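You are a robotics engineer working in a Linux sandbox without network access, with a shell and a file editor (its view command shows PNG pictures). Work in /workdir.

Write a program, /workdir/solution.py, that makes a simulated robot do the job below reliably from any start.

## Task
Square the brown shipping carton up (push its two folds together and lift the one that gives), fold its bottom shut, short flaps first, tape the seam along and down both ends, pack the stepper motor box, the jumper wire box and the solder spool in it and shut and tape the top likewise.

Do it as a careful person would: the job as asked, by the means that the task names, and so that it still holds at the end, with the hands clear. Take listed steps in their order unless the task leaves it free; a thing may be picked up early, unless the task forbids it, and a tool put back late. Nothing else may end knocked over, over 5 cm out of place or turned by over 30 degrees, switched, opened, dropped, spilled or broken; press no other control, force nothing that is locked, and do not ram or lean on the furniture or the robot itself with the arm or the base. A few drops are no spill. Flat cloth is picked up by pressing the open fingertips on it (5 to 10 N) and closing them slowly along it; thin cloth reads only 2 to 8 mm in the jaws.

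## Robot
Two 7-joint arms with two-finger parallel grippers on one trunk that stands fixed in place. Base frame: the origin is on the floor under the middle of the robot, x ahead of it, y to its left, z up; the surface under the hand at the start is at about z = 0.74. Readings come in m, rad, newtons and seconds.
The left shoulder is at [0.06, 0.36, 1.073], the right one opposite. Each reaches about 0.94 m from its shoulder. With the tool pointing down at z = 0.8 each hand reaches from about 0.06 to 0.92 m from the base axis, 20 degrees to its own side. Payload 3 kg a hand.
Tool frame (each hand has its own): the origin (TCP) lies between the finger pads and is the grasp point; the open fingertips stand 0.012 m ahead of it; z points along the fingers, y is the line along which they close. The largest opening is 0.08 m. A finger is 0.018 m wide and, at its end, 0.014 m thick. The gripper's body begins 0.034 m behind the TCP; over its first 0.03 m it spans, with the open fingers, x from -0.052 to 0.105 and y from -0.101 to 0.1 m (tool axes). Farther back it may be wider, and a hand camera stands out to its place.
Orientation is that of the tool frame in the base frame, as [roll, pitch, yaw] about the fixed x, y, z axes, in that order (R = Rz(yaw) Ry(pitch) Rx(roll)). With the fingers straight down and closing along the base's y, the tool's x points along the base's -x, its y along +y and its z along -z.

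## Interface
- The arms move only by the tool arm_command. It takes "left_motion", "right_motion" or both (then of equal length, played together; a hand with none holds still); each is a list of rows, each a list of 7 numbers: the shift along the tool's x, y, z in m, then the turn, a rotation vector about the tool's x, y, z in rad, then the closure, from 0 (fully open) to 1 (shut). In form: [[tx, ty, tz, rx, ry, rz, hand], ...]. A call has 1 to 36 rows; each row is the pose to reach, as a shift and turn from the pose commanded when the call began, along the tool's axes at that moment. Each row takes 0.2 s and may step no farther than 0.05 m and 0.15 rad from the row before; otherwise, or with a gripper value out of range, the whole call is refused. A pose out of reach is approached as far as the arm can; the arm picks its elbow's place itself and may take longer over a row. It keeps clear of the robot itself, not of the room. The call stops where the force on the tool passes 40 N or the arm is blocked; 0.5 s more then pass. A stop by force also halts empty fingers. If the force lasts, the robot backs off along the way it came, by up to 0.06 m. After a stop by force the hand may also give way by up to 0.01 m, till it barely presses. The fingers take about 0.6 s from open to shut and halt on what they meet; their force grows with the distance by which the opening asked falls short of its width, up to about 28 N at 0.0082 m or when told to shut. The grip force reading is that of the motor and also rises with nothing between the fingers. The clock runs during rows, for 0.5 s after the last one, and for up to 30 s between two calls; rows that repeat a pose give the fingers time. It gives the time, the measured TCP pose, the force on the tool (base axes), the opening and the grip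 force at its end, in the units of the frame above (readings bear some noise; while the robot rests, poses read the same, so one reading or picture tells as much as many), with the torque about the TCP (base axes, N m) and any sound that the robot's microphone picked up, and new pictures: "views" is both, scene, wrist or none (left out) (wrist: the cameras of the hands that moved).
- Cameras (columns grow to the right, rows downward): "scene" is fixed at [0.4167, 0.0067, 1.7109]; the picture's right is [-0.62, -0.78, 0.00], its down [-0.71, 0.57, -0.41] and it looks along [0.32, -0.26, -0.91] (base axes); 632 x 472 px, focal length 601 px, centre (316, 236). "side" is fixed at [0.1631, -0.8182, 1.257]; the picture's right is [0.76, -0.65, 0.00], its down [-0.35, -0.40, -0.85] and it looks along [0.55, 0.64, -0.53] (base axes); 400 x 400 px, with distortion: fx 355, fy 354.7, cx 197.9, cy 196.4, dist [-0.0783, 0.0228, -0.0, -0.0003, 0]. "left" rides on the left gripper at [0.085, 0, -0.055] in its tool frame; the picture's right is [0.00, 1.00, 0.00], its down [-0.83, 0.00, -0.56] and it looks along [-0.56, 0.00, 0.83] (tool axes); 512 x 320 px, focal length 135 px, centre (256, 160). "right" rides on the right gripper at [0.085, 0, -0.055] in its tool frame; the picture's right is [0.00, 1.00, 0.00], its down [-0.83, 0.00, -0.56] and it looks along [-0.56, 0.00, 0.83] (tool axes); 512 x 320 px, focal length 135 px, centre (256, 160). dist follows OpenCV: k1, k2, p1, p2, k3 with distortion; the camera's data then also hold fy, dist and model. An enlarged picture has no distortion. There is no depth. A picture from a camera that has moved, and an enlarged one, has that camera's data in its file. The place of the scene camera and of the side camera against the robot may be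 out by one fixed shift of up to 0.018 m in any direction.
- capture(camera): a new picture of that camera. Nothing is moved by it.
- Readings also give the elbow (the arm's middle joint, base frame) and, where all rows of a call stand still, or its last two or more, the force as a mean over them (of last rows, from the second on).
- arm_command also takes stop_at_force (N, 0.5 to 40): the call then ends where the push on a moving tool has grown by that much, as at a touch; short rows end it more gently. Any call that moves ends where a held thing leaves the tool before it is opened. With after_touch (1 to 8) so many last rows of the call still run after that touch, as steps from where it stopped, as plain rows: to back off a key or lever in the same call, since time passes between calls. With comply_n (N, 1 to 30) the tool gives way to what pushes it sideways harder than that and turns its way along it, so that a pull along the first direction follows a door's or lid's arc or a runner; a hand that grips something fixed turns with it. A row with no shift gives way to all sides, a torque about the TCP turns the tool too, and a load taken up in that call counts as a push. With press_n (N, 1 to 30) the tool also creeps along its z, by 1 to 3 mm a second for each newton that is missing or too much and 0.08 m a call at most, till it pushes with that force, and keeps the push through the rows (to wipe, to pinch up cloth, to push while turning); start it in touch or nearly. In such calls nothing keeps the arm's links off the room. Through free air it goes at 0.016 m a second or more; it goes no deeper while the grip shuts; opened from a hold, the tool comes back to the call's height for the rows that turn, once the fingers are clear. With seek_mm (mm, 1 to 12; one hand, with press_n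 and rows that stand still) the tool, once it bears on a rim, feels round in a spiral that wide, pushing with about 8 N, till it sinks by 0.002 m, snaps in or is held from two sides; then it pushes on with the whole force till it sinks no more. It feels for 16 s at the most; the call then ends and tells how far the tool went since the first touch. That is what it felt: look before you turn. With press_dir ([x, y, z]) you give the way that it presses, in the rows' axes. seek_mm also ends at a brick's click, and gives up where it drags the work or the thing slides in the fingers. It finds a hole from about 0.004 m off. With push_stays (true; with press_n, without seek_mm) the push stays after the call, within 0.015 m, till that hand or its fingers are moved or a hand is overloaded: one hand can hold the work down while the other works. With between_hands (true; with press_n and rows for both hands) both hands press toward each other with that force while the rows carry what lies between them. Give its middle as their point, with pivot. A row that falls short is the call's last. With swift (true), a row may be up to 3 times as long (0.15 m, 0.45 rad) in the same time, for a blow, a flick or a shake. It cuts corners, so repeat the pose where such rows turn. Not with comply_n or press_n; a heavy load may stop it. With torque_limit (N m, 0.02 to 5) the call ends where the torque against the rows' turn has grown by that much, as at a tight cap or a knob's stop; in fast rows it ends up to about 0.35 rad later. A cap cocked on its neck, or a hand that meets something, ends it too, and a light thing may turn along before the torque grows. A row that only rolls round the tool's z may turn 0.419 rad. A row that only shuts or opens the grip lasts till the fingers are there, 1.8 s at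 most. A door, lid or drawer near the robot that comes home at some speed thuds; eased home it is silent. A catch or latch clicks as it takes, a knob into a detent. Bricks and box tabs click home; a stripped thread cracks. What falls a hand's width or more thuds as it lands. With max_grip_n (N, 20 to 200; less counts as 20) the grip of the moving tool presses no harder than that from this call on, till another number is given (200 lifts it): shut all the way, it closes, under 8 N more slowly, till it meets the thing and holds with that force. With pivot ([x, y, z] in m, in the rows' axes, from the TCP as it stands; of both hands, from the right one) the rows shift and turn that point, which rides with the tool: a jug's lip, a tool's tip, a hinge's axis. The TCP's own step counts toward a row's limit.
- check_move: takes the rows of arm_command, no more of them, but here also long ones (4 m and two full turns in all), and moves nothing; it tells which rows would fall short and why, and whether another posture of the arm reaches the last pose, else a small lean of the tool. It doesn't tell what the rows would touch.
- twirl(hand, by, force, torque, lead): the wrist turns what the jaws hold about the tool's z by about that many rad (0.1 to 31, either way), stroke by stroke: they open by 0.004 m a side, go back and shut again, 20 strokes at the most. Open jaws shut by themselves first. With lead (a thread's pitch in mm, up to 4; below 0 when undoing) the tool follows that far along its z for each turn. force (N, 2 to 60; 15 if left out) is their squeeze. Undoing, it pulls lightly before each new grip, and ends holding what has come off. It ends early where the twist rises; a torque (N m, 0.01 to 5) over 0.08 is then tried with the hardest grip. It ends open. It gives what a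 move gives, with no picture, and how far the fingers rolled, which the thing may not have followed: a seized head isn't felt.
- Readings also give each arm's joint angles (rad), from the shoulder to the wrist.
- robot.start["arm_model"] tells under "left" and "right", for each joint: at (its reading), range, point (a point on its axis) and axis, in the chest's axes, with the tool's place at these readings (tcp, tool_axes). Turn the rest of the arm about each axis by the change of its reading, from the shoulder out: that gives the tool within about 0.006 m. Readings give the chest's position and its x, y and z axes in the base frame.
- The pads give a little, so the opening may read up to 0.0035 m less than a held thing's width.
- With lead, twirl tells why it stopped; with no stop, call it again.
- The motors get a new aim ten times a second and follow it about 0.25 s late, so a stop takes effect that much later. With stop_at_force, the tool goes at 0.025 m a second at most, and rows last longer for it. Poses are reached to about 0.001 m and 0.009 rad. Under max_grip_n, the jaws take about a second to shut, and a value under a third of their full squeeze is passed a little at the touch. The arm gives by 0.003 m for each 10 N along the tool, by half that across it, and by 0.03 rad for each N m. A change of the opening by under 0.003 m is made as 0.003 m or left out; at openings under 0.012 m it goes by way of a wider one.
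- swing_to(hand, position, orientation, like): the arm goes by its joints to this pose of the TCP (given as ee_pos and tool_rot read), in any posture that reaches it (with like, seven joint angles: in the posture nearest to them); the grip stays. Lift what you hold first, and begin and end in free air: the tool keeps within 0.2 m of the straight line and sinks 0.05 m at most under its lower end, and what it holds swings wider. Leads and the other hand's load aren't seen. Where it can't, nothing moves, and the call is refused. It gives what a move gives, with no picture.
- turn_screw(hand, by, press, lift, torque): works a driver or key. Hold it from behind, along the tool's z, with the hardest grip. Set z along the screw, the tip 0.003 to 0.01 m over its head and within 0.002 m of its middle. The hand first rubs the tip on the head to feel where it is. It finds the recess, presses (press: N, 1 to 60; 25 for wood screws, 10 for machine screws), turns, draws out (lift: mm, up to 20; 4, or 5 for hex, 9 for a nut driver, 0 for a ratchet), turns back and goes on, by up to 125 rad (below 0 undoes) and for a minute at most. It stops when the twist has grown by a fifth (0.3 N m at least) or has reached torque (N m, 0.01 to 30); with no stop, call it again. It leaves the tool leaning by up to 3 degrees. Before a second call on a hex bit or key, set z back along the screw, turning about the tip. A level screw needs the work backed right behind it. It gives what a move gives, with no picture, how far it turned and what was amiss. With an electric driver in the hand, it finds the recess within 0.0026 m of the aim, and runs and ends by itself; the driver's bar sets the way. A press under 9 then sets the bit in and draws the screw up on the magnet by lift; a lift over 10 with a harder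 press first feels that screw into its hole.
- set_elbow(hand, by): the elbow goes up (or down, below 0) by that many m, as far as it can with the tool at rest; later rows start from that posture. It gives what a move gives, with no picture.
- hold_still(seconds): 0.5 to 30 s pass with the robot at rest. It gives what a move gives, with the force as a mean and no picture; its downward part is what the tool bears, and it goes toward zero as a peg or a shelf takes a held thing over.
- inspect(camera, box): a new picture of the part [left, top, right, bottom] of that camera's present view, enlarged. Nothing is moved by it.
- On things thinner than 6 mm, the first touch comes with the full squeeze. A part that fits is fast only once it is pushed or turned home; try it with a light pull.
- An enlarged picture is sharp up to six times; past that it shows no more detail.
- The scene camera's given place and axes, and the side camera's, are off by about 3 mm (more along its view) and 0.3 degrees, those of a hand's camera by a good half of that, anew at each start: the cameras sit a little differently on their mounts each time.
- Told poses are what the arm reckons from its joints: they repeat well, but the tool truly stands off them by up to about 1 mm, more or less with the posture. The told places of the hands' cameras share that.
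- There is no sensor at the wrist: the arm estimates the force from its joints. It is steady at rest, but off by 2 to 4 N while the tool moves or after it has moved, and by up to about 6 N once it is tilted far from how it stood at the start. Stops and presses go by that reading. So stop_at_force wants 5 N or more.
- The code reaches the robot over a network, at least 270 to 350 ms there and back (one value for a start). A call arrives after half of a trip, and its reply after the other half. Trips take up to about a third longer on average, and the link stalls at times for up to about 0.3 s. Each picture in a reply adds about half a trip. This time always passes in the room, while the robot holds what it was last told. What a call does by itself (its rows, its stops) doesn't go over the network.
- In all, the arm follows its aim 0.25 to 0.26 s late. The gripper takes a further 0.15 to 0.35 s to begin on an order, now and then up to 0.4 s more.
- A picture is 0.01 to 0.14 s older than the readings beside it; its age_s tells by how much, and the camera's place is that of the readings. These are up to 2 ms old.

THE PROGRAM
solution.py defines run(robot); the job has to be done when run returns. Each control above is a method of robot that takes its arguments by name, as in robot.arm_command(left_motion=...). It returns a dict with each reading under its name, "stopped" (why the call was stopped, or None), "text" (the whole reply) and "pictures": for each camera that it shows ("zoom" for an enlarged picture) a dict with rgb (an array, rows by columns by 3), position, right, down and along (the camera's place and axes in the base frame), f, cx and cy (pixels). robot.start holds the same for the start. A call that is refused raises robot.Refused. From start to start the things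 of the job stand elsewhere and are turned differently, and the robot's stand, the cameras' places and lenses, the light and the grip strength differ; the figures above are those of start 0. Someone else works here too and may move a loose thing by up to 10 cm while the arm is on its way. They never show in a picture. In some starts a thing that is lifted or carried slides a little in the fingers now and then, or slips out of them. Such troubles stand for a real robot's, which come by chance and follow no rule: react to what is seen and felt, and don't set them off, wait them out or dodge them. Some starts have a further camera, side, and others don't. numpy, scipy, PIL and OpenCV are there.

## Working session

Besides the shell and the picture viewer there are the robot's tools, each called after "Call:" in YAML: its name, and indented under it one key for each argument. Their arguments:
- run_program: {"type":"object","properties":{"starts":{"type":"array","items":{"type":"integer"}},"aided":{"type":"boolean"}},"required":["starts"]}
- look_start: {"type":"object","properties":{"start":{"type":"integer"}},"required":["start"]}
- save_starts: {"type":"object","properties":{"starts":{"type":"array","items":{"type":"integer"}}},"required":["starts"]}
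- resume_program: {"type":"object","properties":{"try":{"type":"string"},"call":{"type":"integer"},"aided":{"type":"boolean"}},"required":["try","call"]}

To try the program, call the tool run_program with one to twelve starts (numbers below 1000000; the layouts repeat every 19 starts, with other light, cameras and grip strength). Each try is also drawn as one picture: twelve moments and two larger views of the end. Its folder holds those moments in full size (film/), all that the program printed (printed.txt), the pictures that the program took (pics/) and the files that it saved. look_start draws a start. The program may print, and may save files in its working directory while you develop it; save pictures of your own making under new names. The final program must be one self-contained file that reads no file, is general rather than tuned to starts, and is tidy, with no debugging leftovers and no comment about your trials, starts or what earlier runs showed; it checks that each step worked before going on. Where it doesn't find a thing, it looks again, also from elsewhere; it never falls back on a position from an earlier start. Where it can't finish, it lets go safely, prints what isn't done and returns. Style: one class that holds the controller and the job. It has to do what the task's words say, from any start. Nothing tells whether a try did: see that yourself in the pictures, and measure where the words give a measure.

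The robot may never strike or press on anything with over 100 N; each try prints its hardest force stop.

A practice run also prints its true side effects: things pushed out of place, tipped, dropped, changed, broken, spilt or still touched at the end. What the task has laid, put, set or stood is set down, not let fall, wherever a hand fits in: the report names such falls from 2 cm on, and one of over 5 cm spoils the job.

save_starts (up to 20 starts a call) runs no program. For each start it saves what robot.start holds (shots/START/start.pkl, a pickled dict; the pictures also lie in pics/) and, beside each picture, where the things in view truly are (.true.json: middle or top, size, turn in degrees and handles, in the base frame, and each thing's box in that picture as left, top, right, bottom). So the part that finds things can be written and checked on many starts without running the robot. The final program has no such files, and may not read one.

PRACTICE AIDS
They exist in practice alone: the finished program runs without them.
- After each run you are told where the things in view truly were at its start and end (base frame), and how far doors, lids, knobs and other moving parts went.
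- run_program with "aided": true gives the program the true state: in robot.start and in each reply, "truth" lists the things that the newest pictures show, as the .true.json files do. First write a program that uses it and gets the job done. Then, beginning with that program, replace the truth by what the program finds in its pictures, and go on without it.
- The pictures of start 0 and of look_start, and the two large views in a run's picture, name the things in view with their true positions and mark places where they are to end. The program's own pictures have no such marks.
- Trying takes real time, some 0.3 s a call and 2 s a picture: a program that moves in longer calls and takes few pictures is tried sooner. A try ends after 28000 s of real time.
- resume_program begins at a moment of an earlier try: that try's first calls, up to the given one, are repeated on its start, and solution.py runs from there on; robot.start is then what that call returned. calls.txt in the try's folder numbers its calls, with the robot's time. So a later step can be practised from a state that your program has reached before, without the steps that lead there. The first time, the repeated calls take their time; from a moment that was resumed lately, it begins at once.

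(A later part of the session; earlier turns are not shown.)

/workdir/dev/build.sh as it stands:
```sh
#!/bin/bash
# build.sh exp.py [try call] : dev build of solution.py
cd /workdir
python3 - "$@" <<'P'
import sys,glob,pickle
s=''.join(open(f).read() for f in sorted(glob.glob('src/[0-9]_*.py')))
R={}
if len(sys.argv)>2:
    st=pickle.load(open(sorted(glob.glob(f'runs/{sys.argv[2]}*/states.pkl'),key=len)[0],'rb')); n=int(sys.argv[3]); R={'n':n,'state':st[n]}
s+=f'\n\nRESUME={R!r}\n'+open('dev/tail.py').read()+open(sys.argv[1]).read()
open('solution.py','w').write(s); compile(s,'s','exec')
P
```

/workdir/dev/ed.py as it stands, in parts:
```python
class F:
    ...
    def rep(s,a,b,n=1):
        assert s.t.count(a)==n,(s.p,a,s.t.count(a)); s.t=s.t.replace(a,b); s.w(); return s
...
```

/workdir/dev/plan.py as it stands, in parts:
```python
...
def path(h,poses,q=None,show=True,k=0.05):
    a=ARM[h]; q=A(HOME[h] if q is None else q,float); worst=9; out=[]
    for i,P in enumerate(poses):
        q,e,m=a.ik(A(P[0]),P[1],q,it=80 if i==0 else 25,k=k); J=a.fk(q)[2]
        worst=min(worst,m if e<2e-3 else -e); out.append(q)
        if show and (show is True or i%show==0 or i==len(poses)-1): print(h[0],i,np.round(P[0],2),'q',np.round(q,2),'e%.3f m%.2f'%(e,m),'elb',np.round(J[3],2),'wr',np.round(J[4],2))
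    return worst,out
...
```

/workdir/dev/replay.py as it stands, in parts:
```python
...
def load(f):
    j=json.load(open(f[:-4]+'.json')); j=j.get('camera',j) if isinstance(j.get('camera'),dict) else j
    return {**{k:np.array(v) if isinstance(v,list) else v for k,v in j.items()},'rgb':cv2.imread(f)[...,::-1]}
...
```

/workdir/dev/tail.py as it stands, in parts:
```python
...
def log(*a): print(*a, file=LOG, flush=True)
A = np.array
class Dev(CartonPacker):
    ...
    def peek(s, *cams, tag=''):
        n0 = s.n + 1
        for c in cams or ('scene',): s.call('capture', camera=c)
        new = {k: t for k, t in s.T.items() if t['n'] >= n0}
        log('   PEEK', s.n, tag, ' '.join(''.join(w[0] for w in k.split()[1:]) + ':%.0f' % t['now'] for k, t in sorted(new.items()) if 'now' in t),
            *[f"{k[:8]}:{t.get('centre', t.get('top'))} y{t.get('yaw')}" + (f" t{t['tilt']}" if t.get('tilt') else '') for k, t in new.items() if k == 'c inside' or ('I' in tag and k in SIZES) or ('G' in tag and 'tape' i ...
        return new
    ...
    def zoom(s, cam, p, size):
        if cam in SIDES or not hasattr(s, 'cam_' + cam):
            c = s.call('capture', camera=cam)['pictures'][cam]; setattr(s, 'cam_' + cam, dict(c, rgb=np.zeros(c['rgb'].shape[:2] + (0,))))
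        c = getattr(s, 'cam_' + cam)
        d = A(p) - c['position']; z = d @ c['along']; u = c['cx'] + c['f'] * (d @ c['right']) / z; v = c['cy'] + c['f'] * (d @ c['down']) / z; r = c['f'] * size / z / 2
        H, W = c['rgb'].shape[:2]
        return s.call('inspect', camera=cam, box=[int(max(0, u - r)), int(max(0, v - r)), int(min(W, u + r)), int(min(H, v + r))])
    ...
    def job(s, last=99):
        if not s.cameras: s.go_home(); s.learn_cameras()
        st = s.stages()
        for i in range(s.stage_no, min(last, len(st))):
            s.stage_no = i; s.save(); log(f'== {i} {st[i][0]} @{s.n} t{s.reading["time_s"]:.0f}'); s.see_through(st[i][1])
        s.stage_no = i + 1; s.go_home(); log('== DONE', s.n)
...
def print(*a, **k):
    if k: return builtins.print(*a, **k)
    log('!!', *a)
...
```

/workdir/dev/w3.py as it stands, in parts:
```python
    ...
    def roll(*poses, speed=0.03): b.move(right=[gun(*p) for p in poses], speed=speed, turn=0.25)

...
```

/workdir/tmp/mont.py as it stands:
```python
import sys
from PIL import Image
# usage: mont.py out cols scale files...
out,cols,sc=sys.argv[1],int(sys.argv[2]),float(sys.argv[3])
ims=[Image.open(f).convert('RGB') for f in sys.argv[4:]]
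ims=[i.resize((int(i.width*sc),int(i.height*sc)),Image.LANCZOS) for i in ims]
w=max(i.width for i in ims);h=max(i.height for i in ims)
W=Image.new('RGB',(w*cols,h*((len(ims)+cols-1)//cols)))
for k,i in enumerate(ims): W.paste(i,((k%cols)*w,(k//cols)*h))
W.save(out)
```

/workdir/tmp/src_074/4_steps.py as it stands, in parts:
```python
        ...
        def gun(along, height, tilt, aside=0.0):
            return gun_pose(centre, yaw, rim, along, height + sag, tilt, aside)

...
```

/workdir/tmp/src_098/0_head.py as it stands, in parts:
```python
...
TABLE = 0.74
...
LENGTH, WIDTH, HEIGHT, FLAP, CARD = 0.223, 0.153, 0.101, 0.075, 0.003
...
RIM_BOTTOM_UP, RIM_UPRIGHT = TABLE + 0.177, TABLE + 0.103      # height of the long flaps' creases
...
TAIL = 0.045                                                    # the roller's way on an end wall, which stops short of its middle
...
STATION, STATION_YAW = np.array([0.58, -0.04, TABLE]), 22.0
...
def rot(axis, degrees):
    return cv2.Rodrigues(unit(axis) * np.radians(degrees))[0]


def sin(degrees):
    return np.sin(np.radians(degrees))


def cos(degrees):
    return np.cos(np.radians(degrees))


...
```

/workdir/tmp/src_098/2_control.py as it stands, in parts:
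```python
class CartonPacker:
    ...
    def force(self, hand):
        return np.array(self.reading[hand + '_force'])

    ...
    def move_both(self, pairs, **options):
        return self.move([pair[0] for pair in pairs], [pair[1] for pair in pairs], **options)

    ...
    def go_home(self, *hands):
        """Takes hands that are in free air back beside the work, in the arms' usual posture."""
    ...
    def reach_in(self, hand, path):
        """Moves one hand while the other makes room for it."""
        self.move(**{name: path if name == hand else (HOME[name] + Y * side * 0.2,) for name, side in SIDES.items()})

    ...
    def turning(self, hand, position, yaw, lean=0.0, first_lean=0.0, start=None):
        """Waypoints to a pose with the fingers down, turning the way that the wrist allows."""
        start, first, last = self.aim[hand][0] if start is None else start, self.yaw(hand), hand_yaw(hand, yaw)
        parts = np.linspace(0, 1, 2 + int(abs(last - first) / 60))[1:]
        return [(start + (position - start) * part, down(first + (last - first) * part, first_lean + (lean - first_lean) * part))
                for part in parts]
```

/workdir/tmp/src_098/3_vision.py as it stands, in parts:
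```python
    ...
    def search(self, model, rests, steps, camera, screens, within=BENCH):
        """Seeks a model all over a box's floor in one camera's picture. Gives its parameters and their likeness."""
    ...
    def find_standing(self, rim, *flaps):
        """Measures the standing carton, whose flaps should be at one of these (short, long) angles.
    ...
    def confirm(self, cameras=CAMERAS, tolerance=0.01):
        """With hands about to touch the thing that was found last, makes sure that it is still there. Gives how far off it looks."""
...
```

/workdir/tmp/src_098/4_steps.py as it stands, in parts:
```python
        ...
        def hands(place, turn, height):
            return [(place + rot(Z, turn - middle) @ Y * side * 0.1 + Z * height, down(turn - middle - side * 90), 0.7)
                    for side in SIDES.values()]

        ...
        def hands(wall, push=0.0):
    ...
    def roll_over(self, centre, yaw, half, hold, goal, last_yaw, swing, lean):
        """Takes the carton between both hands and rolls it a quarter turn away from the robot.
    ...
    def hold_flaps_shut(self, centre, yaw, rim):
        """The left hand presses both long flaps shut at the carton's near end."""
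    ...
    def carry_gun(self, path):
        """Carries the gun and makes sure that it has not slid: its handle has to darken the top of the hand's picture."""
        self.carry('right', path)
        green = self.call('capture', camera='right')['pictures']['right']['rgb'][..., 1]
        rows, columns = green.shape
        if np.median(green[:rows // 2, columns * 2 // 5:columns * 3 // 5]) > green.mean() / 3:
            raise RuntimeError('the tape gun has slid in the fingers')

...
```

View /workdir/runs/101_start92/pics/372_zoom.png

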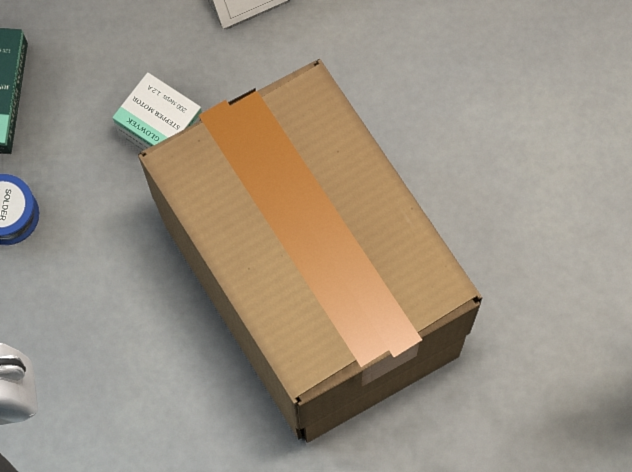

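```bash
cd /workdir; cat dev/ed.py; python3 - <<'P'
import sys; sys.path.insert(0,'dev')
from ed import F
f=F('4')
f.rep('''        self.carry_gun([gun(wall + 0.023, 0.03, 0) + (None, 0.12), gun(wall + 0.018, -TAIL, 0)])
        weight = self.force('right')[2]
        for wind in (5, 7, 9):
            if 'rip' in roll((wall, -TAIL, 0), (wall, -TAIL, 0, -wind), (wall, -0.022, 3, -wind - 3)):
                break
            roll((wall + 0.012, -0.022, 3), (wall + 0.012, -TAIL, 0), speed=0.06)
        else:
            raise RuntimeError('the tape does not take hold')
        seam = roll((wall, -0.015, 5, -wind - 4), (wall, -0.004, 8, -4), (end + 0.002, 0.004, 14), (end, radius, 18),
                    (end - 0.022, radius, 20), (end - 0.022, radius - 0.002, 20))
''','''        self.carry_gun([gun(wall + 0.023, 0.03, 16) + (None, 0.12), gun(wall + 0.018, -TAIL, 16)])
        weight, gap = self.force('right')[2], self.gap('right')
        if 'rip' not in roll((wall, -TAIL, 16), (wall, -TAIL, 16, -5), (wall, -0.018, 16, -8)):
            roll((wall + 0.012, -0.018, 16), speed=0.06)
            raise RuntimeError('the tape does not take hold')
        seam = roll((wall, -0.004, 16, -5), (end + 0.002, 0.004, 17), (end, radius, 18), (end - 0.022, radius, 20))
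        if self.gap('right') > gap + 0.0017:
            raise RuntimeError("the roller has caught on the carton's edge")
        seam += roll((end - 0.022, radius - 0.002, 20))
''')
f.rep('''    def roll_over(self, centre, yaw, half, hold, goal, last_yaw, swing, lean):
        """Takes the carton between both hands and rolls it a quarter turn away from the robot.

        half is half its size between the hands, hold the point pressed as seen from its centre,
        goal where that centre is set down and swing the height that it needs on the way.
        """''','''    def roll_over(self, centre, yaw, half, hold, goal, last_yaw, swing, lean, by=90):
        """Takes the carton between both hands and rolls it away from the robot, by a quarter turn or less.

        half is half its size between the hands, hold the point pressed as seen from its centre,
        goal where that centre is set down and swing the height that it needs on the way.
        """''')
f.rep('''        def hands(middle, turn, roll, clear):
            axes = rot(Z, turn) @ rot(Y, roll)''','''        def hands(middle, part, clear):
            axes = rot(Z, yaw + (last_yaw - yaw) * part) @ rot(Y, 90 - by + by * part)''')
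f.rep('''        self.move_both([hands(centre + Z * 0.1, yaw, 0, 0.07)])
        self.confirm()
        self.move_both([hands(centre, yaw, 0, 0.025)])
        free = self.force('left') - self.force('right')
        self.move_both([hands(centre, yaw, 0, -0.004)], speed=0.04)''','''        self.move_both([hands(centre + Z * 0.1, 0, 0.07)])
        self.confirm()
        self.move_both([hands(centre, 0, 0.025)])
        free = self.force('left') - self.force('right')
        self.move_both([hands(centre, 0, -0.004)], speed=0.04)''')
f.rep('''        self.move_both([hands(high[0], yaw, 0, -0.004)], speed=0.1)
        self.move_both([hands(high[0] + (high[1] - high[0]) * part, yaw + (last_yaw - yaw) * part, 90 * part, -0.004)
                        for part in np.linspace(0, 1, 14)[1:]] + [hands(goal + Z * 0.012, last_yaw, 90, -0.004)], speed=0.15)
        self.move_both([hands(goal, last_yaw, 90, -0.004), hands(goal, last_yaw, 90, 0.006)], speed=0.03)
        self.move_both([hands(goal, last_yaw, 90, 0.04), hands(goal + Z * 0.1, last_yaw, 90, 0.07)])''','''        self.move_both([hands(high[0], 0, -0.004)], speed=0.1)
        self.move_both([hands(high[0] + (high[1] - high[0]) * part, part, -0.004) for part in np.linspace(0, 1, 14)[1:]]
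                       + [hands(goal + Z * 0.012, 1, -0.004)], speed=0.15)
        self.move_both([hands(goal, 1, -0.004), hands(goal, 1, 0.006)], speed=0.03)
        self.move_both([hands(goal, 1, 0.04), hands(goal + Z * 0.1, 1, 0.07)])''')
f=F('6')
f.rep('''            return True
        self.hold_flaps_shut(centre, yaw, rim)
''','''            return True
        if abs(yaw - STATION_YAW) > 6 or np.linalg.norm(centre - STATION - X * 0.01) > 0.025:      # the gun would not reach both ends
            middle = Z * (rim - TABLE - HEIGHT / 2)
            self.roll_over(centre + middle, yaw, 0.078, X * -0.03, STATION + middle, STATION_YAW, middle[2] + 0.012, 15, by=0)
            self.carton = STATION, STATION_YAW
            return False
        self.hold_flaps_shut(centre, yaw, rim)
''')
P
grep -n "tape gun\|gun" tmp/../dev/fake.py | head -5
cat > dev/w4.py <<'P'
def main(b): b.job(b.stage_no + 2)
P
sed -n 300,312p runs/098_start78/calls.txt; dev/build.sh dev/w4.py 098_start78 305
```

```text
class F:
    def __init__(s,n):
        import glob; s.p=glob.glob(f'/workdir/src/{n}*.py')[0]; s.t=open(s.p).read()
    def rep(s,a,b,n=1):
        assert s.t.count(a)==n,(s.p,a,s.t.count(a)); s.t=s.t.replace(a,b); s.w(); return s
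    def cut(s,a,b,new):
        i=s.t.index(a); j=s.t.index(b,i) if b else len(s.t); s.t=s.t[:i]+new+s.t[j:]; s.w(); return s
    def w(s): open(s.p,'w').write(s.t)
300 537.6 s arm_command
301 538.7 s arm_command
302 540.5 s arm_command
303 542.0 s arm_command
304 543.6 s arm_command
305 549.6 s swing_to
306 550.0 s inspect
307 550.6 s inspect
308 552.0 s inspect
309 552.5 s inspect
310 553.1 s inspect
311 556.7 s arm_command
312 557.1 s inspect
```

Call:
resume_program:
  try: "098_start78"
  call: 305
  aided: true

```text
start 78: the program ran to its end; ended at 715 s after 92 calls; force stops 0; side effects: none; picture: runs/102_start78/film.png
truly, at the start (base frame, m): brown shipping carton middle [0.562, -0.084, 0.742], turned -93.0 degrees; stepper motor box middle [0.848, -0.01, 0.764], turned 120.0 degrees; brown shipping carton inside top [0.518, -0.081, 0.818], turned -93.0 degrees; jumper wire box middle [0.636, 0.107, 0.755], turned 81.0 degrees; solder spool middle [0.813, 0.095, 0.755], turned 72.0 degrees; brown shipping carton back bottom flap middle [0.465, -0.228, 0.751], turned to 0.0 degrees (shut 90.0, open 0.0); brown shipping carton back wall middle [0.553, -0.233, 0.751], turned to 178.0 degrees (shut 90.0, open 0.0); brown shipping carton right bottom flap middle [0.467, -0.264, 0.744], turned to -0.0 degrees (shut 90.0, open 0.0); purple resistor block middle [0.712, 0.418, 0.765], turned -90.0 degrees; brown shipping carton back top flap middle [0.642, -0.238, 0.751], turned to 0.0 degrees (shut 90.0, open 0.0); brown shipping carton front bottom flap middle [0.473, -0.079, 0.742], turned to 0.0 degrees (shut 90.0, open 0.0); transistor block middle [0.712, 0.47, 0.766], turned -90.0 degrees; brown shipping carton left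 bottom flap middle [0.479, -0.044, 0.748], turned to 0.0 degrees (shut 90.0, open 0.0); blue resistor block middle [0.782, 0.418, 0.765], turned -90.0 degrees; brown shipping carton left wall middle [0.564, -0.049, 0.748], turned to 2.0 degrees (shut 90.0, open 0.0); brown shipping carton front top flap middle [0.651, -0.089, 0.742], turned to 0.0 degrees (shut 90.0, open 0.0)
truly, at the end (base frame, m): brown shipping carton middle [0.55, 0.032, 0.792], turned 20.0 degrees; stepper motor box middle [0.744, 0.074, 0.764], turned 136.0 degrees; brown shipping carton inside top [0.576, -0.041, 0.748], turned 20.0 degrees; jumper wire box middle [0.779, 0.2, 0.755], turned -90.0 degrees; solder spool middle [0.682, 0.209, 0.755], turned -114.0 degrees; brown shipping carton front top flap middle [0.55, 0.032, 0.881], turned to -0.3 degrees (shut 90.0, open 0.0); brown shipping carton left top flap middle [0.475, -0.078, 0.877], turned to 1.2 degrees (shut 90.0, open 0.0); brown shipping carton back top flap middle [0.608, -0.11, 0.881], turned to 1.4 degrees (shut 90.0, open 0.0); brown shipping carton left wall middle [0.474, -0.078, 0.792], turned to 87.5 degrees (shut 90.0, open 0.0); brown shipping carton back wall middle [0.609, -0.11, 0.792], turned to 92.5 degrees (shut 90.0, open 0.0); brown shipping carton right top flap middle [0.684, -0.001, 0.877], turned to 0.1 degrees (shut 90.0, open 0.0); brown shipping carton left bottom flap middle [0.51, -0.063, 0.747], turned to 92.7 degrees (shut 90.0, open 0.0); brown shipping carton front bottom flap middle [0.563, -0.004, 0.742], turned to 90.4 degrees (shut 90.0, open 0.0); purple resistor block middle [0.712, 0.418, 0.765], turned -90.0 degrees; brown shipping carton back bottom flap middle [0.596, -0.075,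 0.742], turned to 90.3 degrees (shut 90.0, open 0.0); brown shipping carton right wall middle [0.684, -0.001, 0.792], turned to 87.5 degrees (shut 90.0, open 0.0)
truly, parts that move: brown shipping carton back bottom flap turns from 90 (shut) to 0 (open) degrees: 0 at the start, 0 to 90.4 on the way, 90.3 at the end; brown shipping carton back wall turns from 90 (shut) to 0 (open) degrees: 178 at the start, 48.5 to 178 on the way, 92.5 at the end; brown shipping carton right bottom flap turns from 90 (shut) to 0 (open) degrees: -0 at the start, -0 to 156.3 on the way, 90.6 at the end; brown shipping carton back top flap turns from 90 (shut) to 0 (open) degrees: 0 at the start, -0.4 to 2.2 on the way, 1.4 at the end; brown shipping carton front bottom flap turns from 90 (shut) to 0 (open) degrees: 0 at the start, -0.1 to 90.4 on the way, 90.4 at the end; brown shipping carton left bottom flap turns from 90 (shut) to 0 (open) degrees: 0 at the start, 0 to 158.6 on the way, 92.7 at the end; brown shipping carton left wall turns from 90 (shut) to 0 (open) degrees: 2 at the start, 2 to 131.5 on the way, 87.5 at the end; brown shipping carton front top flap turns from 90 (shut) to 0 (open) degrees: 0 at the start, -0.3 to 1.7 on the way, -0.3 at the end
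```

```bash
cd /workdir; grep -av "go_home\|gunsit" runs/102*/log.txt | cut -c1-170 | head -70; grep -a "== 1[23]" runs/098_start79/log.txt
```

```text
== 5 tape the bottom @305 t550
   m307 meas sr q83 (0.601,-0.497,4,0,0,0) d8 tape gun err(5,-3,-1.0)
   m310 meas slr q91 (0.553,-0.050,19,4,138,55) d38 standing err(3,-2,1.0) T bbf:53 bw:93 fbf:53 lbf:94 rbf:93
#311 t558 roll_over |l e[0,0,0] F[-2,-1,0] |r e[0,1,0] F[2,2,1]
   m314 conf slr q91 (0.551,-0.049,19,4,138,55) d3 standing err(0,-0,1.0) T bbf:53 bw:93 fbf:53 lbf:94 rbf:93
#315 t561 roll_over |l e[0,0,0] F[-2,0,-1] |r e[0,1,0] F[3,2,1]
#316 t562 roll_over |l e[-1,4,0] F[-6,8,2] |r e[3,-5,1] F[6,-7,0]
#317 t564 roll_over |l e[-1,4,-2] F[-6,7,-3] |r e[3,-5,0] F[8,-6,0]
#318 t567 roll_over |l e[-2,4,-1] F[-7,9,-4] |r e[3,-5,0] F[8,-7,0]
#319 t569 roll_over |l e[0,0,0] F[-1,-2,-1] |r e[1,0,0] F[2,3,2]
#320 t570 roll_over |l e[0,1,0] F[-2,0,-2] |r e[0,0,0] F[3,3,0]
   m325 meas sr q83 (0.601,-0.497,4,0,0,0) d1 tape gun err(5,-3,-1.1)
   m328 meas slr q92 (0.580,-0.041,22,4,86,56) d1 standing err(3,-0,0.6) T bbf:53 bw:93 fbf:53 lbf:94 rbf:93
#329 t584 hold_flaps_s |l e[0,-1,-1] F[-1,0,0]
   m332 conf slr q91 (0.581,-0.040,22,4,86,56) d2 standing err(4,1,0.6) T bbf:53 bw:93 fbf:53 lbf:94 rbf:93
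#333 t587 hold_flaps_s |l e[0,0,1] F[-2,-1,0]
#334 t590 hold_flaps_s |l e[0,0,5] F[-1,-1,10]
#335 t592 take_gun |r e[0,0,0] F[0,0,0]
   m336 meas r q89 (0.598,-0.496,4,0,0,0) d2 tape gun err(2,-2,-0.6)
#337 t595 take_gun |r e[1,0,0] F[0,0,0]
#338 t597 seize |r e[0,1,0] F[0,1,1] gap21.8
#339 t599 take_gun |r e[0,1,-1] F[-1,0,-4] gap21.8
#340 t605 carry_gun |r e[0,0,1] F[3,1,-5] gap21.8
#342 t609 carry_gun |r e[0,0,1] F[2,2,-3] gap21.8
#344 t612 roll |r e[2,0,1] F[8,4,-4] gap24.1 heard: rip, rip
#345 t616 roll |r e[0,0,0] F[3,3,-4] gap21.8
#346 t616 roll |r e[0,0,0] F[3,3,-3] gap21.8
#347 t618 roll |r e[0,0,3] F[2,2,3] gap21.8 heard: rip
#348 t622 steady_carto |l e[1,1,1] F[-1,-1,-1]
#349 t623 steady_carto |l e[0,0,6] F[-3,1,12]
#350 t629 roll |r e[0,0,1] F[4,3,1] gap22.2 heard: rip, rip, rip, rip
#351 t632 roll |r e[0,0,-1] F[4,2,-2] gap21.8 LIM q[-0.12,-0.34,0.16,3.0,1.51,1.56,-0.79]
#352 t634 roll |r e[-2,-1,-1] F[-2,1,-1] gap22.2 LIM q[-0.12,-0.23,0.16,2.98,1.51,1.56,-0.95] heard: rip
#353 t636 roll |r e[-2,-1,0] F[-3,2,-2] gap22.6 LIM q[-0.12,-0.1,0.16,2.95,1.51,1.55,-1.08] heard: rip
#354 t640 roll |r e[0,0,0] F[4,2,-5] gap22.6 heard: rip
#355 t642 roll |r e[0,0,0] F[2,1,-4] gap22.2 heard: snap
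#356 t650 put_gun_back |r e[1,0,0] F[0,0,-4] gap21.8
#357 t652 put_gun_back |r e[0,0,2] F[0,0,0] gap21.8
#358 t654 release |r e[0,0,0] F[1,-1,-1]
#359 t656 put_gun_back |r e[0,0,0] F[1,0,-1]
#360 t657 tape_seam |l e[0,0,0] F[0,-2,-1]
   m365 meas sr q86 (0.735,-0.572,1,0,0,0) d9 tape gun
   m368 meas slr q89 (0.584,-0.040,24,4,88,95) d4 standing err(3,-0,0.5) T bw:93 lbf:94 rbf:93
== 6 turn it upright @368 t664
   m371 meas slr q90 (0.584,-0.040,23,4,91,95) d0 standing err(3,-0,0.4) T bw:93 lbf:94 rbf:93
#372 t673 roll_over |l e[0,0,1] F[-2,0,-1] |r e[0,0,1] F[3,2,2]
   m375 conf slr q97 (0.582,-0.040,23,4,91,95) d2 standing err(1,0,0.4) T bw:93 lbf:94 rbf:93
#376 t676 roll_over |l e[0,0,0] F[-3,-1,-1] |r e[0,0,1] F[4,2,1]
#377 t678 roll_over |l e[-1,4,0] F[-6,9,3] |r e[3,-6,0] F[8,-6,0]
#378 t680 roll_over |l e[0,4,-1] F[-6,8,-1] |r e[3,-5,-1] F[7,-7,0]
#379 t683 roll_over |l e[-1,5,-1] F[-5,6,0] |r e[2,-5,0] F[7,-7,1]
#380 t685 roll_over |l e[1,0,0] F[-2,0,-2] |r e[0,0,0] F[5,3,2]
#381 t687 roll_over |l e[0,1,0] F[-2,-1,-2] |r e[0,0,0] F[3,3,0]
#382 t690 roll_over |l e[0,0,0] F[-2,-1,0] |r e[0,0,0] F[4,2,1]
   m385 conf slr q97 (0.581,-0.037,22) d3 carton on its end
#386 t693 roll_over |l e[0,0,0] F[-2,-1,0] |r e[0,0,1] F[4,3,2]
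#387 t695 roll_over |l e[-2,5,0] F[-8,10,3] |r e[3,-6,1] F[8,-7,3]
#388 t696 roll_over |l e[-1,5,-3] F[-6,10,-6] |r e[2,-5,1] F[8,-8,3]
#389 t700 roll_over |l e[-3,4,-1] F[-8,7,-2] |r e[4,-5,1] F[10,-5,1]
#390 t702 roll_over |l e[0,0,0] F[-2,-1,0] |r e[1,0,0] F[3,3,0]
#391 t704 roll_over |l e[0,0,-1] F[-3,0,-2] |r e[0,0,0] F[3,2,1]
   m397 meas slr q93 (0.583,-0.038,21,-2,1,2) d3 standing err(3,1,0.8) T bw:92 lbf:93
== DONE 397
== 12 fold the top's long flaps @409 t696
== 13 tape the top @426 t722
```

```bash
cd /workdir; ls runs/102*/pics | grep png | tr '\n' ' '; cat dev/pic.py; python3 dev/pic.py 102_start78 3 0.62 366 373 383 384 385 395
```

```text
350_zoom.png 351_zoom.png 352_zoom.png 353_zoom.png 354_zoom.png 356_zoom.png 357_zoom.png 358_zoom.png 369_zoom.png 370_zoom.png 371_zoom.png 372_zoom.png 373_zoom.png 375_zoom.png 376_zoom.png 377_zoom.png 381_zoom.png 387_right.png 389_right.png 412_zoom.png 413_zoom.png 414_zoom.png 415_zoom.png 416_zoom.png 417_zoom.png 418_zoom.png 419_zoom.png 421_zoom.png 422_zoom.png 423_zoom.png 431_zoom.png 432_zoom.png 433_zoom.png 444_zoom.png 445_zoom.png 446_zoom.png import glob,sys,subprocess
"""pic.py run cols scale calls...: montage of the pictures taken by these calls"""
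d=sorted(glob.glob(f'/workdir/runs/{sys.argv[1]}*'),key=len)[0]
fs=[f for f in sorted(glob.glob(d+'/pics/*.png')) if not f.split('/')[-1].startswith('000')]
pc=[int(c[0]) for c in (l.split() for l in open(d+'/calls.txt') if l[0].isdigit()) if c[3] in('inspect','capture')]
pc=pc[len(pc)-len(fs):]
subprocess.run(['python3','/workdir/tmp/mont.py','/workdir/tmp/m.png',sys.argv[2],sys.argv[3]]+[fs[pc.index(int(c))] for c in sys.argv[4:]])
```

View /workdir/tmp/m.png

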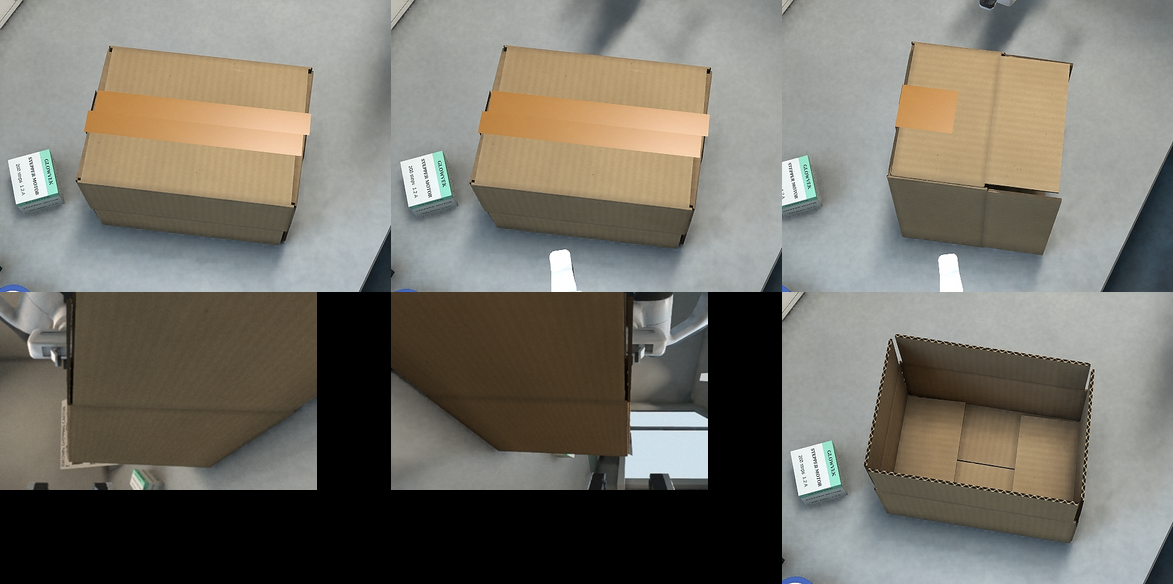

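```bash
cd /workdir; cat > dev/w5.py <<'P'
def main(b):
    b.go_home(); rim = RIM_UPRIGHT
    centre, yaw, *_ = b.find_standing(rim, (88, 40))
    middle = Z * (rim - TABLE - HEIGHT / 2)
    b.roll_over(centre + middle, yaw, 0.078, X * -0.03, A([0.51, -0.08, TABLE]) + middle, 34, middle[2] + 0.012, 15, by=0)
    b.go_home(); b.job()
    c, yaw = b.carton; u = rot(Z, yaw) @ X
    b.reach_in('left', b.turning('left', c + u * 0.15 + Z * 0.17, yaw - 180, 0)); b.zoom('left', c + u * 0.113 + Z * 0.05, 0.2); b.go_home()
    b.zoom('scene', c + Z * 0.1, 0.35); b.peek('scene', tag='I')
P
dev/build.sh dev/w5.py 098_start79 426
```

```text
(no output)
```

Call:
resume_program:
  try: "098_start79"
  call: 426
  aided: true

```text
start 79: the program ran to its end; ended at 898 s after 89 calls; force stops 0; side effects: none; picture: runs/103_start79/film.png
truly, at the start (base frame, m): brown shipping carton middle [0.566, -0.166, 0.742], turned -85.0 degrees; stepper motor box middle [0.548, 0.082, 0.764], turned -117.0 degrees; brown shipping carton inside top [0.521, -0.17, 0.818], turned -85.0 degrees; jumper wire box middle [0.809, 0.116, 0.755], turned 179.0 degrees; solder spool middle [0.716, -0.063, 0.755], turned 126.0 degrees; purple resistor block middle [0.612, 0.368, 0.765], turned -90.0 degrees; brown shipping carton back bottom flap middle [0.489, -0.323, 0.751], turned to 0.0 degrees (shut 90.0, open 0.0); blue resistor block middle [0.682, 0.368, 0.765], turned -90.0 degrees; brown shipping carton right bottom flap middle [0.496, -0.358, 0.744], turned to -0.0 degrees (shut 90.0, open 0.0); brown shipping carton back wall middle [0.578, -0.316, 0.751], turned to 178.0 degrees (shut 90.0, open 0.0); brown shipping carton right wall middle [0.581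, -0.351, 0.744], turned to 2.0 degrees (shut 90.0, open 0.0); transistor block middle [0.612, 0.42, 0.766], turned -90.0 degrees; brown shipping carton front bottom flap middle [0.477, -0.174, 0.742], turned to 0.0 degrees (shut 90.0, open 0.0); brown shipping carton left bottom flap middle [0.478, -0.138, 0.748], turned to 0.0 degrees (shut 90.0, open 0.0); capacitor block middle [0.682, 0.42, 0.766], turned -90.0 degrees; block holder middle [0.647, 0.42, 0.748], turned -90.0 degrees
truly, at the end (base frame, m): brown shipping carton middle [0.546, 0.028, 0.792], turned 22.0 degrees; stepper motor box middle [0.593, -0.065, 0.797], turned -158.0 degrees; brown shipping carton inside top [0.575, -0.043, 0.748], turned 22.0 degrees; jumper wire box middle [0.581, -0.032, 0.758], turned -158.0 degrees; solder spool middle [0.571, -0.009, 0.788], turned 60.0 degrees; brown shipping carton left top flap middle [0.509, -0.068, 0.839], turned to 90.8 degrees (shut 90.0, open 0.0); brown shipping carton front top flap middle [0.561, -0.007, 0.843], turned to 90.3 degrees (shut 90.0, open 0.0); purple resistor block middle [0.612, 0.368, 0.765], turned -90.0 degrees; brown shipping carton back top flap middle [0.596, -0.076, 0.843], turned to 90.4 degrees (shut 90.0, open 0.0); brown shipping carton left wall middle [0.475, -0.084, 0.792], turned to 87.4 degrees (shut 90.0, open 0.0); transistor block middle [0.612, 0.42, 0.766], turned -90.0 degrees; brown shipping carton back wall middle [0.61, -0.111, 0.792], turned to 92.6 degrees (shut 90.0, open 0.0); blue resistor block middle [0.682, 0.368, 0.765], turned -90.0 degrees; brown shipping carton right top flap middle [0.648, -0.015, 0.833], turned to 99.1 degrees (shut 90.0, open 0.0); block holder middle [0.647, 0.42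, 0.748], turned -90.0 degrees; capacitor block middle [0.682, 0.42, 0.766], turned -90.0 degrees
truly, parts that move: brown shipping carton back bottom flap turns from 90 (shut) to 0 (open) degrees: 0 at the start, 0 to 90.3 on the way, 90 at the end; brown shipping carton right bottom flap turns from 90 (shut) to 0 (open) degrees: -0 at the start, -0 to 146 on the way, 89.7 at the end; brown shipping carton back wall turns from 90 (shut) to 0 (open) degrees: 178 at the start, 49.6 to 178 on the way, 92.6 at the end; brown shipping carton right wall turns from 90 (shut) to 0 (open) degrees: 2 at the start, 2 to 130.4 on the way, 87.4 at the end; brown shipping carton front bottom flap turns from 90 (shut) to 0 (open) degrees: 0 at the start, 0 to 90.4 on the way, 90 at the end; brown shipping carton left bottom flap turns from 90 (shut) to 0 (open) degrees: 0 at the start, 0 to 170.5 on the way, 98.4 at the end; brown shipping carton back top flap turns from 90 (shut) to 0 (open) degrees: 0 at the start, -109.5 to 90.4 on the way, 90.4 at the end; brown shipping carton left wall turns from 90 (shut) to 0 (open) degrees: 2 at the start, 2 to 130.4 on the way, 87.4 at the end
```

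```bash
cd /workdir; grep -av "go_home\|gunsit" runs/103*/log.txt | cut -c1-150 | head -70; f=$(ls runs/103*/pics/*zoom.png | tail -2); python3 tmp/mont.py tmp/m.png 2 0.9 $f
```

```text
   m429 meas slr q94 (0.586,-0.039,21,-2,106,36) d0 standing err(6,0,0.4) T btf:35 bw:92 ftf:36 ltf:91 rtf:99
#430 t730 roll_over |l e[0,0,0] F[-3,2,-1] |r e[1,-1,-1] F[2,0,1]
   m433 conf slr q91 (0.582,-0.039,21,-2,106,36) d4 standing err(2,1,0.4) T btf:35 bw:92 ftf:36 lbf:98 ltf:91 rtf:99
#434 t733 roll_over |l e[0,-1,0] F[-3,1,0] |r e[0,0,0] F[1,1,2]
#435 t735 roll_over |l e[-1,4,0] F[-6,12,1] |r e[2,-5,-1] F[3,-7,2]
#436 t736 roll_over |l e[-1,4,-3] F[-5,10,-4] |r e[2,-5,-2] F[4,-6,-1]
#437 t740 roll_over |l e[-2,4,-2] F[-6,10,-4] LIM q[0.23,0.47,0.37,2.48,2.74,1.04,-0.07] |r e[3,-4,-1] F[7,-8,-2]
#438 t741 roll_over |l e[1,-1,0] F[-1,1,-1] LIM q[0.23,0.5,0.36,2.49,2.73,1.08,-0.09] |r e[0,0,0] F[0,0,2]
#439 t743 roll_over |l e[0,0,-1] F[-2,2,-1] |r e[0,0,0] F[1,1,1]
== 13 tape the top @442 t751
   m444 meas sr q86 (0.688,-0.676,32,0,0,0) d3 tape gun
   m447 meas slr q93 (0.509,-0.084,34,-3,153,36) d89 standing err(3,0,-0.2) T btf:35 bw:92 ftf:36 lbf:98 ltf:91 rtf:99
#448 t760 roll_over |l e[0,0,-1] F[-3,2,-1] |r e[0,-1,0] F[2,-1,2]
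   m451 conf slr q91 (0.508,-0.084,34,-3,153,36) d1 standing err(2,0,-0.2) T btf:35 bw:92 ftf:36 lbf:98 ltf:91 rtf:99
#452 t764 roll_over |l e[1,0,-1] F[-2,3,-1] LIM q[0.31,0.47,0.27,2.54,2.73,1.13,-0.05] |r e[1,0,0] F[2,0,2]
#453 t765 roll_over |l e[-2,3,0] F[-9,12,3] LIM q[0.33,0.5,0.28,2.47,2.75,1.08,-0.05] |r e[2,-4,0] F[8,-8,2]
#454 t766 roll_over |l e[-1,3,-3] F[-8,9,-3] LIM q[0.33,0.46,0.29,2.48,2.75,1.06,-0.04] |r e[3,-5,-2] F[7,-7,-2]
#455 t770 roll_over |l e[0,4,-3] F[-6,9,-4] |r e[2,-5,-2] F[4,-8,-1]
#456 t772 roll_over |l e[0,-1,0] F[-2,2,0] |r e[1,0,0] F[0,2,2]
#457 t774 roll_over |l e[0,0,1] F[-2,2,0] |r e[0,0,0] F[2,2,2]
   m462 meas sr q85 (0.688,-0.676,32,0,0,0) d0 tape gun
   m465 meas slr q94 (0.583,-0.041,22,-2,107,36) d3 standing err(5,0,0.1) T btf:35 bw:93 ftf:36 ltf:91 rtf:99
#466 t789 hold_flaps_s |l e[0,1,0] F[-1,1,0]
   m469 conf slr q91 (0.584,-0.038,22,-2,107,36) d3 standing err(6,3,0.1) T btf:35 bw:93 ftf:36 lbf:98 ltf:91 rtf:99
#470 t792 hold_flaps_s |l e[0,0,1] F[0,1,0]
#471 t794 hold_flaps_s |l e[1,0,6] F[0,0,10]
#472 t798 take_gun |r e[0,-1,0] F[2,1,3]
   m473 meas r q89 (0.687,-0.675,32,0,0,0) d1 tape gun err(2,2,-0.7)
#474 t801 take_gun |r e[0,0,0] F[1,1,2]
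#475 t803 seize |r e[0,0,-1] F[0,1,2] gap22.1
#476 t805 take_gun |r e[0,-1,-1] F[0,1,-4] gap22.1
#477 t812 carry_gun |r e[0,0,0] F[3,-1,-2] gap22.1
#479 t815 carry_gun |r e[0,-1,1] F[2,-1,-2] gap22.1
#481 t819 roll |r e[1,0,0] F[4,3,-3] gap23.7 heard: rip, rip
#482 t822 roll |r e[0,-1,0] F[1,0,-3] gap22.1
#483 t823 roll |r e[0,0,0] F[2,0,-3] gap22.1
#484 t824 roll |r e[0,0,2] F[1,1,4] gap22.1 heard: rip
#485 t829 steady_carto |l e[0,1,1] F[-2,1,0]
#486 t830 steady_carto |l e[0,1,7] F[-4,3,14]
#487 t836 roll |r e[0,-1,1] F[2,0,2] gap22.3 heard: rip, rip, rip, rip
#488 t839 roll |r e[-1,0,0] F[0,0,-1] gap22.1 LIM q[-0.2,0.02,0.23,2.9,1.48,1.49,-1.04]
#489 t841 roll |r e[-2,-1,0] F[-5,-4,-2] gap23.5 heard: rip
#490 t843 roll |r e[-2,-1,-1] F[-5,-3,-1] gap24.1 heard: rip, snap, rip
#491 t846 roll |r e[-1,0,0] F[0,0,-2] gap24.1
#492 t849 roll |r e[0,-1,0] F[2,1,-2] gap23.9
#493 t851 roll |r e[0,-1,0] F[-2,-1,-1] gap23.9 heard: snap
#494 t859 put_gun_back |r e[0,-1,0] F[1,1,-1] gap22.1
#495 t862 put_gun_back |r e[-1,0,0] F[0,1,-1] gap22.1
#496 t864 release |r e[0,0,0] F[0,0,2]
#497 t865 put_gun_back |r e[0,0,0] F[0,0,1]
#498 t868 tape_seam |l e[0,0,0] F[-1,2,-1]
   m503 meas sr q86 (0.685,-0.678,32,0,0,0) d2 tape gun
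   m506 meas slr q97 (0.583,-0.041,22,-2,97,103) d0 standing err(5,1,0.3) T bw:93 ltf:91 rtf:99
== DONE 506
#507 t887 reach_in |l e[0,0,0] F[-1,1,0] |r e[0,0,0] F[0,1,2]
   PEEK 515 I btf:90 bw:93 ftf:90 ltf:91 lw:87 rtf:99 stepper :[0.593, -0.065, 0.797] y-158.0 c inside:[0.575, -0.043, 0.748] y22.0 jumper w:[0.581, -
```

View /workdir/tmp/m.png

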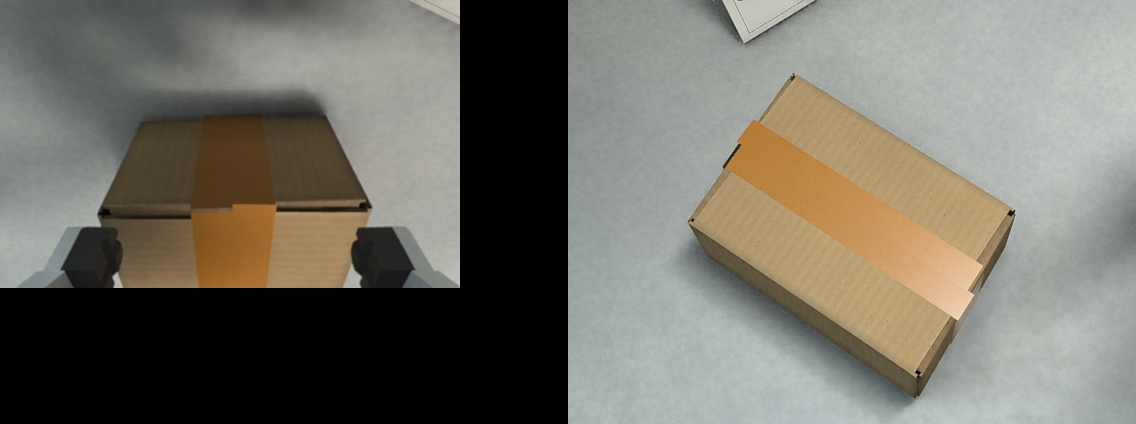

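```bash
cd /workdir; python3 - <<'P'
import glob,re
for d in sorted(glob.glob('runs/08[49]_*')+glob.glob('runs/098_*')+glob.glob('runs/10[23]_*')):
    L=open(d+'/log.txt',errors='ignore').read().split('\n'); out=[]
    for i,l in enumerate(L):
        if 'steady_carto' in l and ' roll ' in L[i+1]:
            e=[m for m in L[i-22:i] if 'meas slr' in m]; e=re.search(r'err~?\((-?\d+)',e[-1])[1] if e and 'err' in e[-1] else '?'
            s=f'e{e}'
            for m in L[i+2:i+12]:
                if ' roll ' not in m: break
                g=re.search(r'gap([\d.]+)',m); h=m.split('heard:')[1] if 'heard' in m else ''
                s+=f" {g[1] if g else ''}{''.join(w.strip()[0] for w in h.split(',') if w.strip())}"
            out.append(s)
    print(d[5:].replace('_start','/'),' | '.join(out))
P
```

```text
084/31 e1 22.1 22.1r 22.1r 22.1r 22.1s | e1 22.1 22.1r 22.1r 22.1r 22.1s
084/32 e3 22.0 22.0r 22.0r 22.0r 22.0s | e1 22.0 22.0r 22.0r 22.0r 22.0s
084/33 e1 21.8 21.8r 21.8r 22.2r 22.2s
084/34 
084/42 e3 22.1 22.1r 22.1r 22.1r 22.1s | e3 22.1 22.4r 22.8r 22.4 22.4s
084/48 e-0 22.1 22.1r 22.4r 22.6r 22.4 22.6s | e0 22.1 22.1r 22.6r 22.6r 22.4s
084/49 e2 22.1 22.1r 22.1r 22.1r 22.1s | e1 22.1 22.1r 22.1r 22.1r 22.1s
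084/51 e2 22.0 22.0r 22.0r 22.0r 22.0s | e2 22.0 22.0r 22.0r 22.0r 22.0s
084/54 e2 22.0 22.0r 22.0r 22.0r 22.0s | e2 22.0 22.3r 22.6r 22.3 22.3s
084/56 e1 22.0 22.0r 22.1r 22.1r 22.1s | e1 22.0 22.1r 22.4r 22.4 22.3s
089/33 e2 21.8 21.8r 21.8r 22.2r 22.2s
089/34 e2 21.9 21.9r 22.1r 22.1r 22.1s | e3 21.9 22.3r 22.6r 22.6 22.6s
089/35 e-0 22.0 22.0r 22.0r 22.0r 22.0s | e-2 22.0 22.0r 22.0r 22.0r 22.0s
089/58 e-1 22.0 22.0r 22.0r 22.0r 22.0s | e-0 22.0 22.0r 22.3r 22.3r 22.3s
089/59 e3 22.0 22.0r 22.0r 22.0r 22.0s | e2 22.0 22.0r 22.8r 22.4 22.4s
089/60 e2 22.1 22.1r 22.1r 22.1r 22.1s | e0 22.1 22.1r 22.3r 22.3r 22.1s
089/65 e2 22.1 22.2r 22.6r 22.6r 22.6s | e1 22.1r 22.6r 23.1r 23.2 23.2 23.2s
089/66 e2 22.1 22.1r 22.1r 22.1r 22.1s | e2 22.1 22.1r 22.1r 22.1r 22.1s
089/70 e1 22.0 22.6r 22.9r 22.9 22.9 22.9s | e2 22.0 23.2r 23.8r 23.8sr 23.5 23.5s
089/73 
098/33 e1 21.8 21.8r 21.8r 22.2r 22.2s | e1 21.8 22.2r 22.2r 22.2r 22.2s
098/73 e2 22.0 22.0r 22.0r 22.0r 22.0s | e0 22.0 22.0r 22.0r 22.0r 22.0s
098/77 e2 22.1 22.3r 22.8r 22.8r 22.5 22.8s | e1 22.1 22.8r 23.2r 23.2 23.0 23.0s
098/78 e3
098/79 e6 22.1 23.1r 23.7r 23.7 23.7 23.5s | e6 22.1 23.5r 24.1rsr 24.1 24.1 23.9s
098/82 e3 22.0 22.0r 22.1r 22.1r 22.1s | e3 22.0 22.1r 22.7r 22.5 22.3s
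098/84 e4 22.0 22.1r 22.1r 22.3r 22.3s | e3 22.0 22.5r 23.0r 23.2 23.2 23.2s
098/85 e4 21.9 22.2r 22.2r 22.2r 22.2s | e4 21.9 22.2r 22.5r 22.5 22.5s
098/89 e2 22.0 22.0r 22.0r 22.1r 22.1s | e2 22.0 22.1r 22.1r 22.1r 22.3s
098/92 e2 24.5r 24.5r 26.6 25.2 23.4 25.2 25.2 22.3 24.1 25.2 | e1
102/78 e3 21.8 22.2r 22.6r 22.6r 22.2s
103/79 e5 22.1 23.5r 24.1rsr 24.1 23.9 23.9s
```

```bash
cd /workdir; cat > tmp/tail.py <<'P'
import glob,re,json,sys,numpy as np,cv2
ims=[]
for d in sorted(sum((glob.glob(f'runs/{a}_*') for a in sys.argv[1:]),[])):
    L=open(d+'/log.txt',errors='ignore').read()
    m=re.search(r'm(\d+) conf slr q\d+ \(([-\d.]+),([-\d.]+),(\d+)\) d\d+ carton on its end',L)
    if not m: continue
    fs=[f for f in sorted(glob.glob(d+'/pics/*.png')) if not f.split('/')[-1].startswith('000')]
    pc=[int(c[0]) for c in (l.split() for l in open(d+'/calls.txt') if l[0].isdigit()) if c[3] in('inspect','capture')]; pc=pc[len(pc)-len(fs):]
    f=fs[pc.index(int(m[1])-2)]; c=json.load(open(f[:-3]+'json')); im=cv2.imread(f)
    if 'position' not in c: print(c.keys()); break
    yaw=np.radians(22); u=np.array([np.cos(yaw),np.sin(yaw),0]); v=np.array([-u[1],u[0],0])
    a,b=np.meshgrid(np.arange(-.07,.075,.0005),np.arange(-.045,.045,.0005))
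    P=np.array([float(m[2]),float(m[3]),.966])+a[...,None]*u-b[...,None]*v-c['position']
    z=P@c['along']; o=cv2.remap(im,np.float32(P@c['right']/z*c['f']+c['cx']),np.float32(P@c['down']/z*c['f']+c['cy']),cv2.INTER_LINEAR)
    for k in range(0,290,20): cv2.line(o,(k,170),(k,180),(0,0,0),1)
    cv2.putText(o,d[5:],(3,12),0,.4,(0,0,255)); ims.append(o)
while len(ims)%4: ims.append(ims[0]*0)
cv2.imwrite('tmp/m.png',np.vstack([np.hstack(ims[i:i+4]) for i in range(0,len(ims),4)]))
P
python3 tmp/tail.py 098 102
```

```text
(no output)
```

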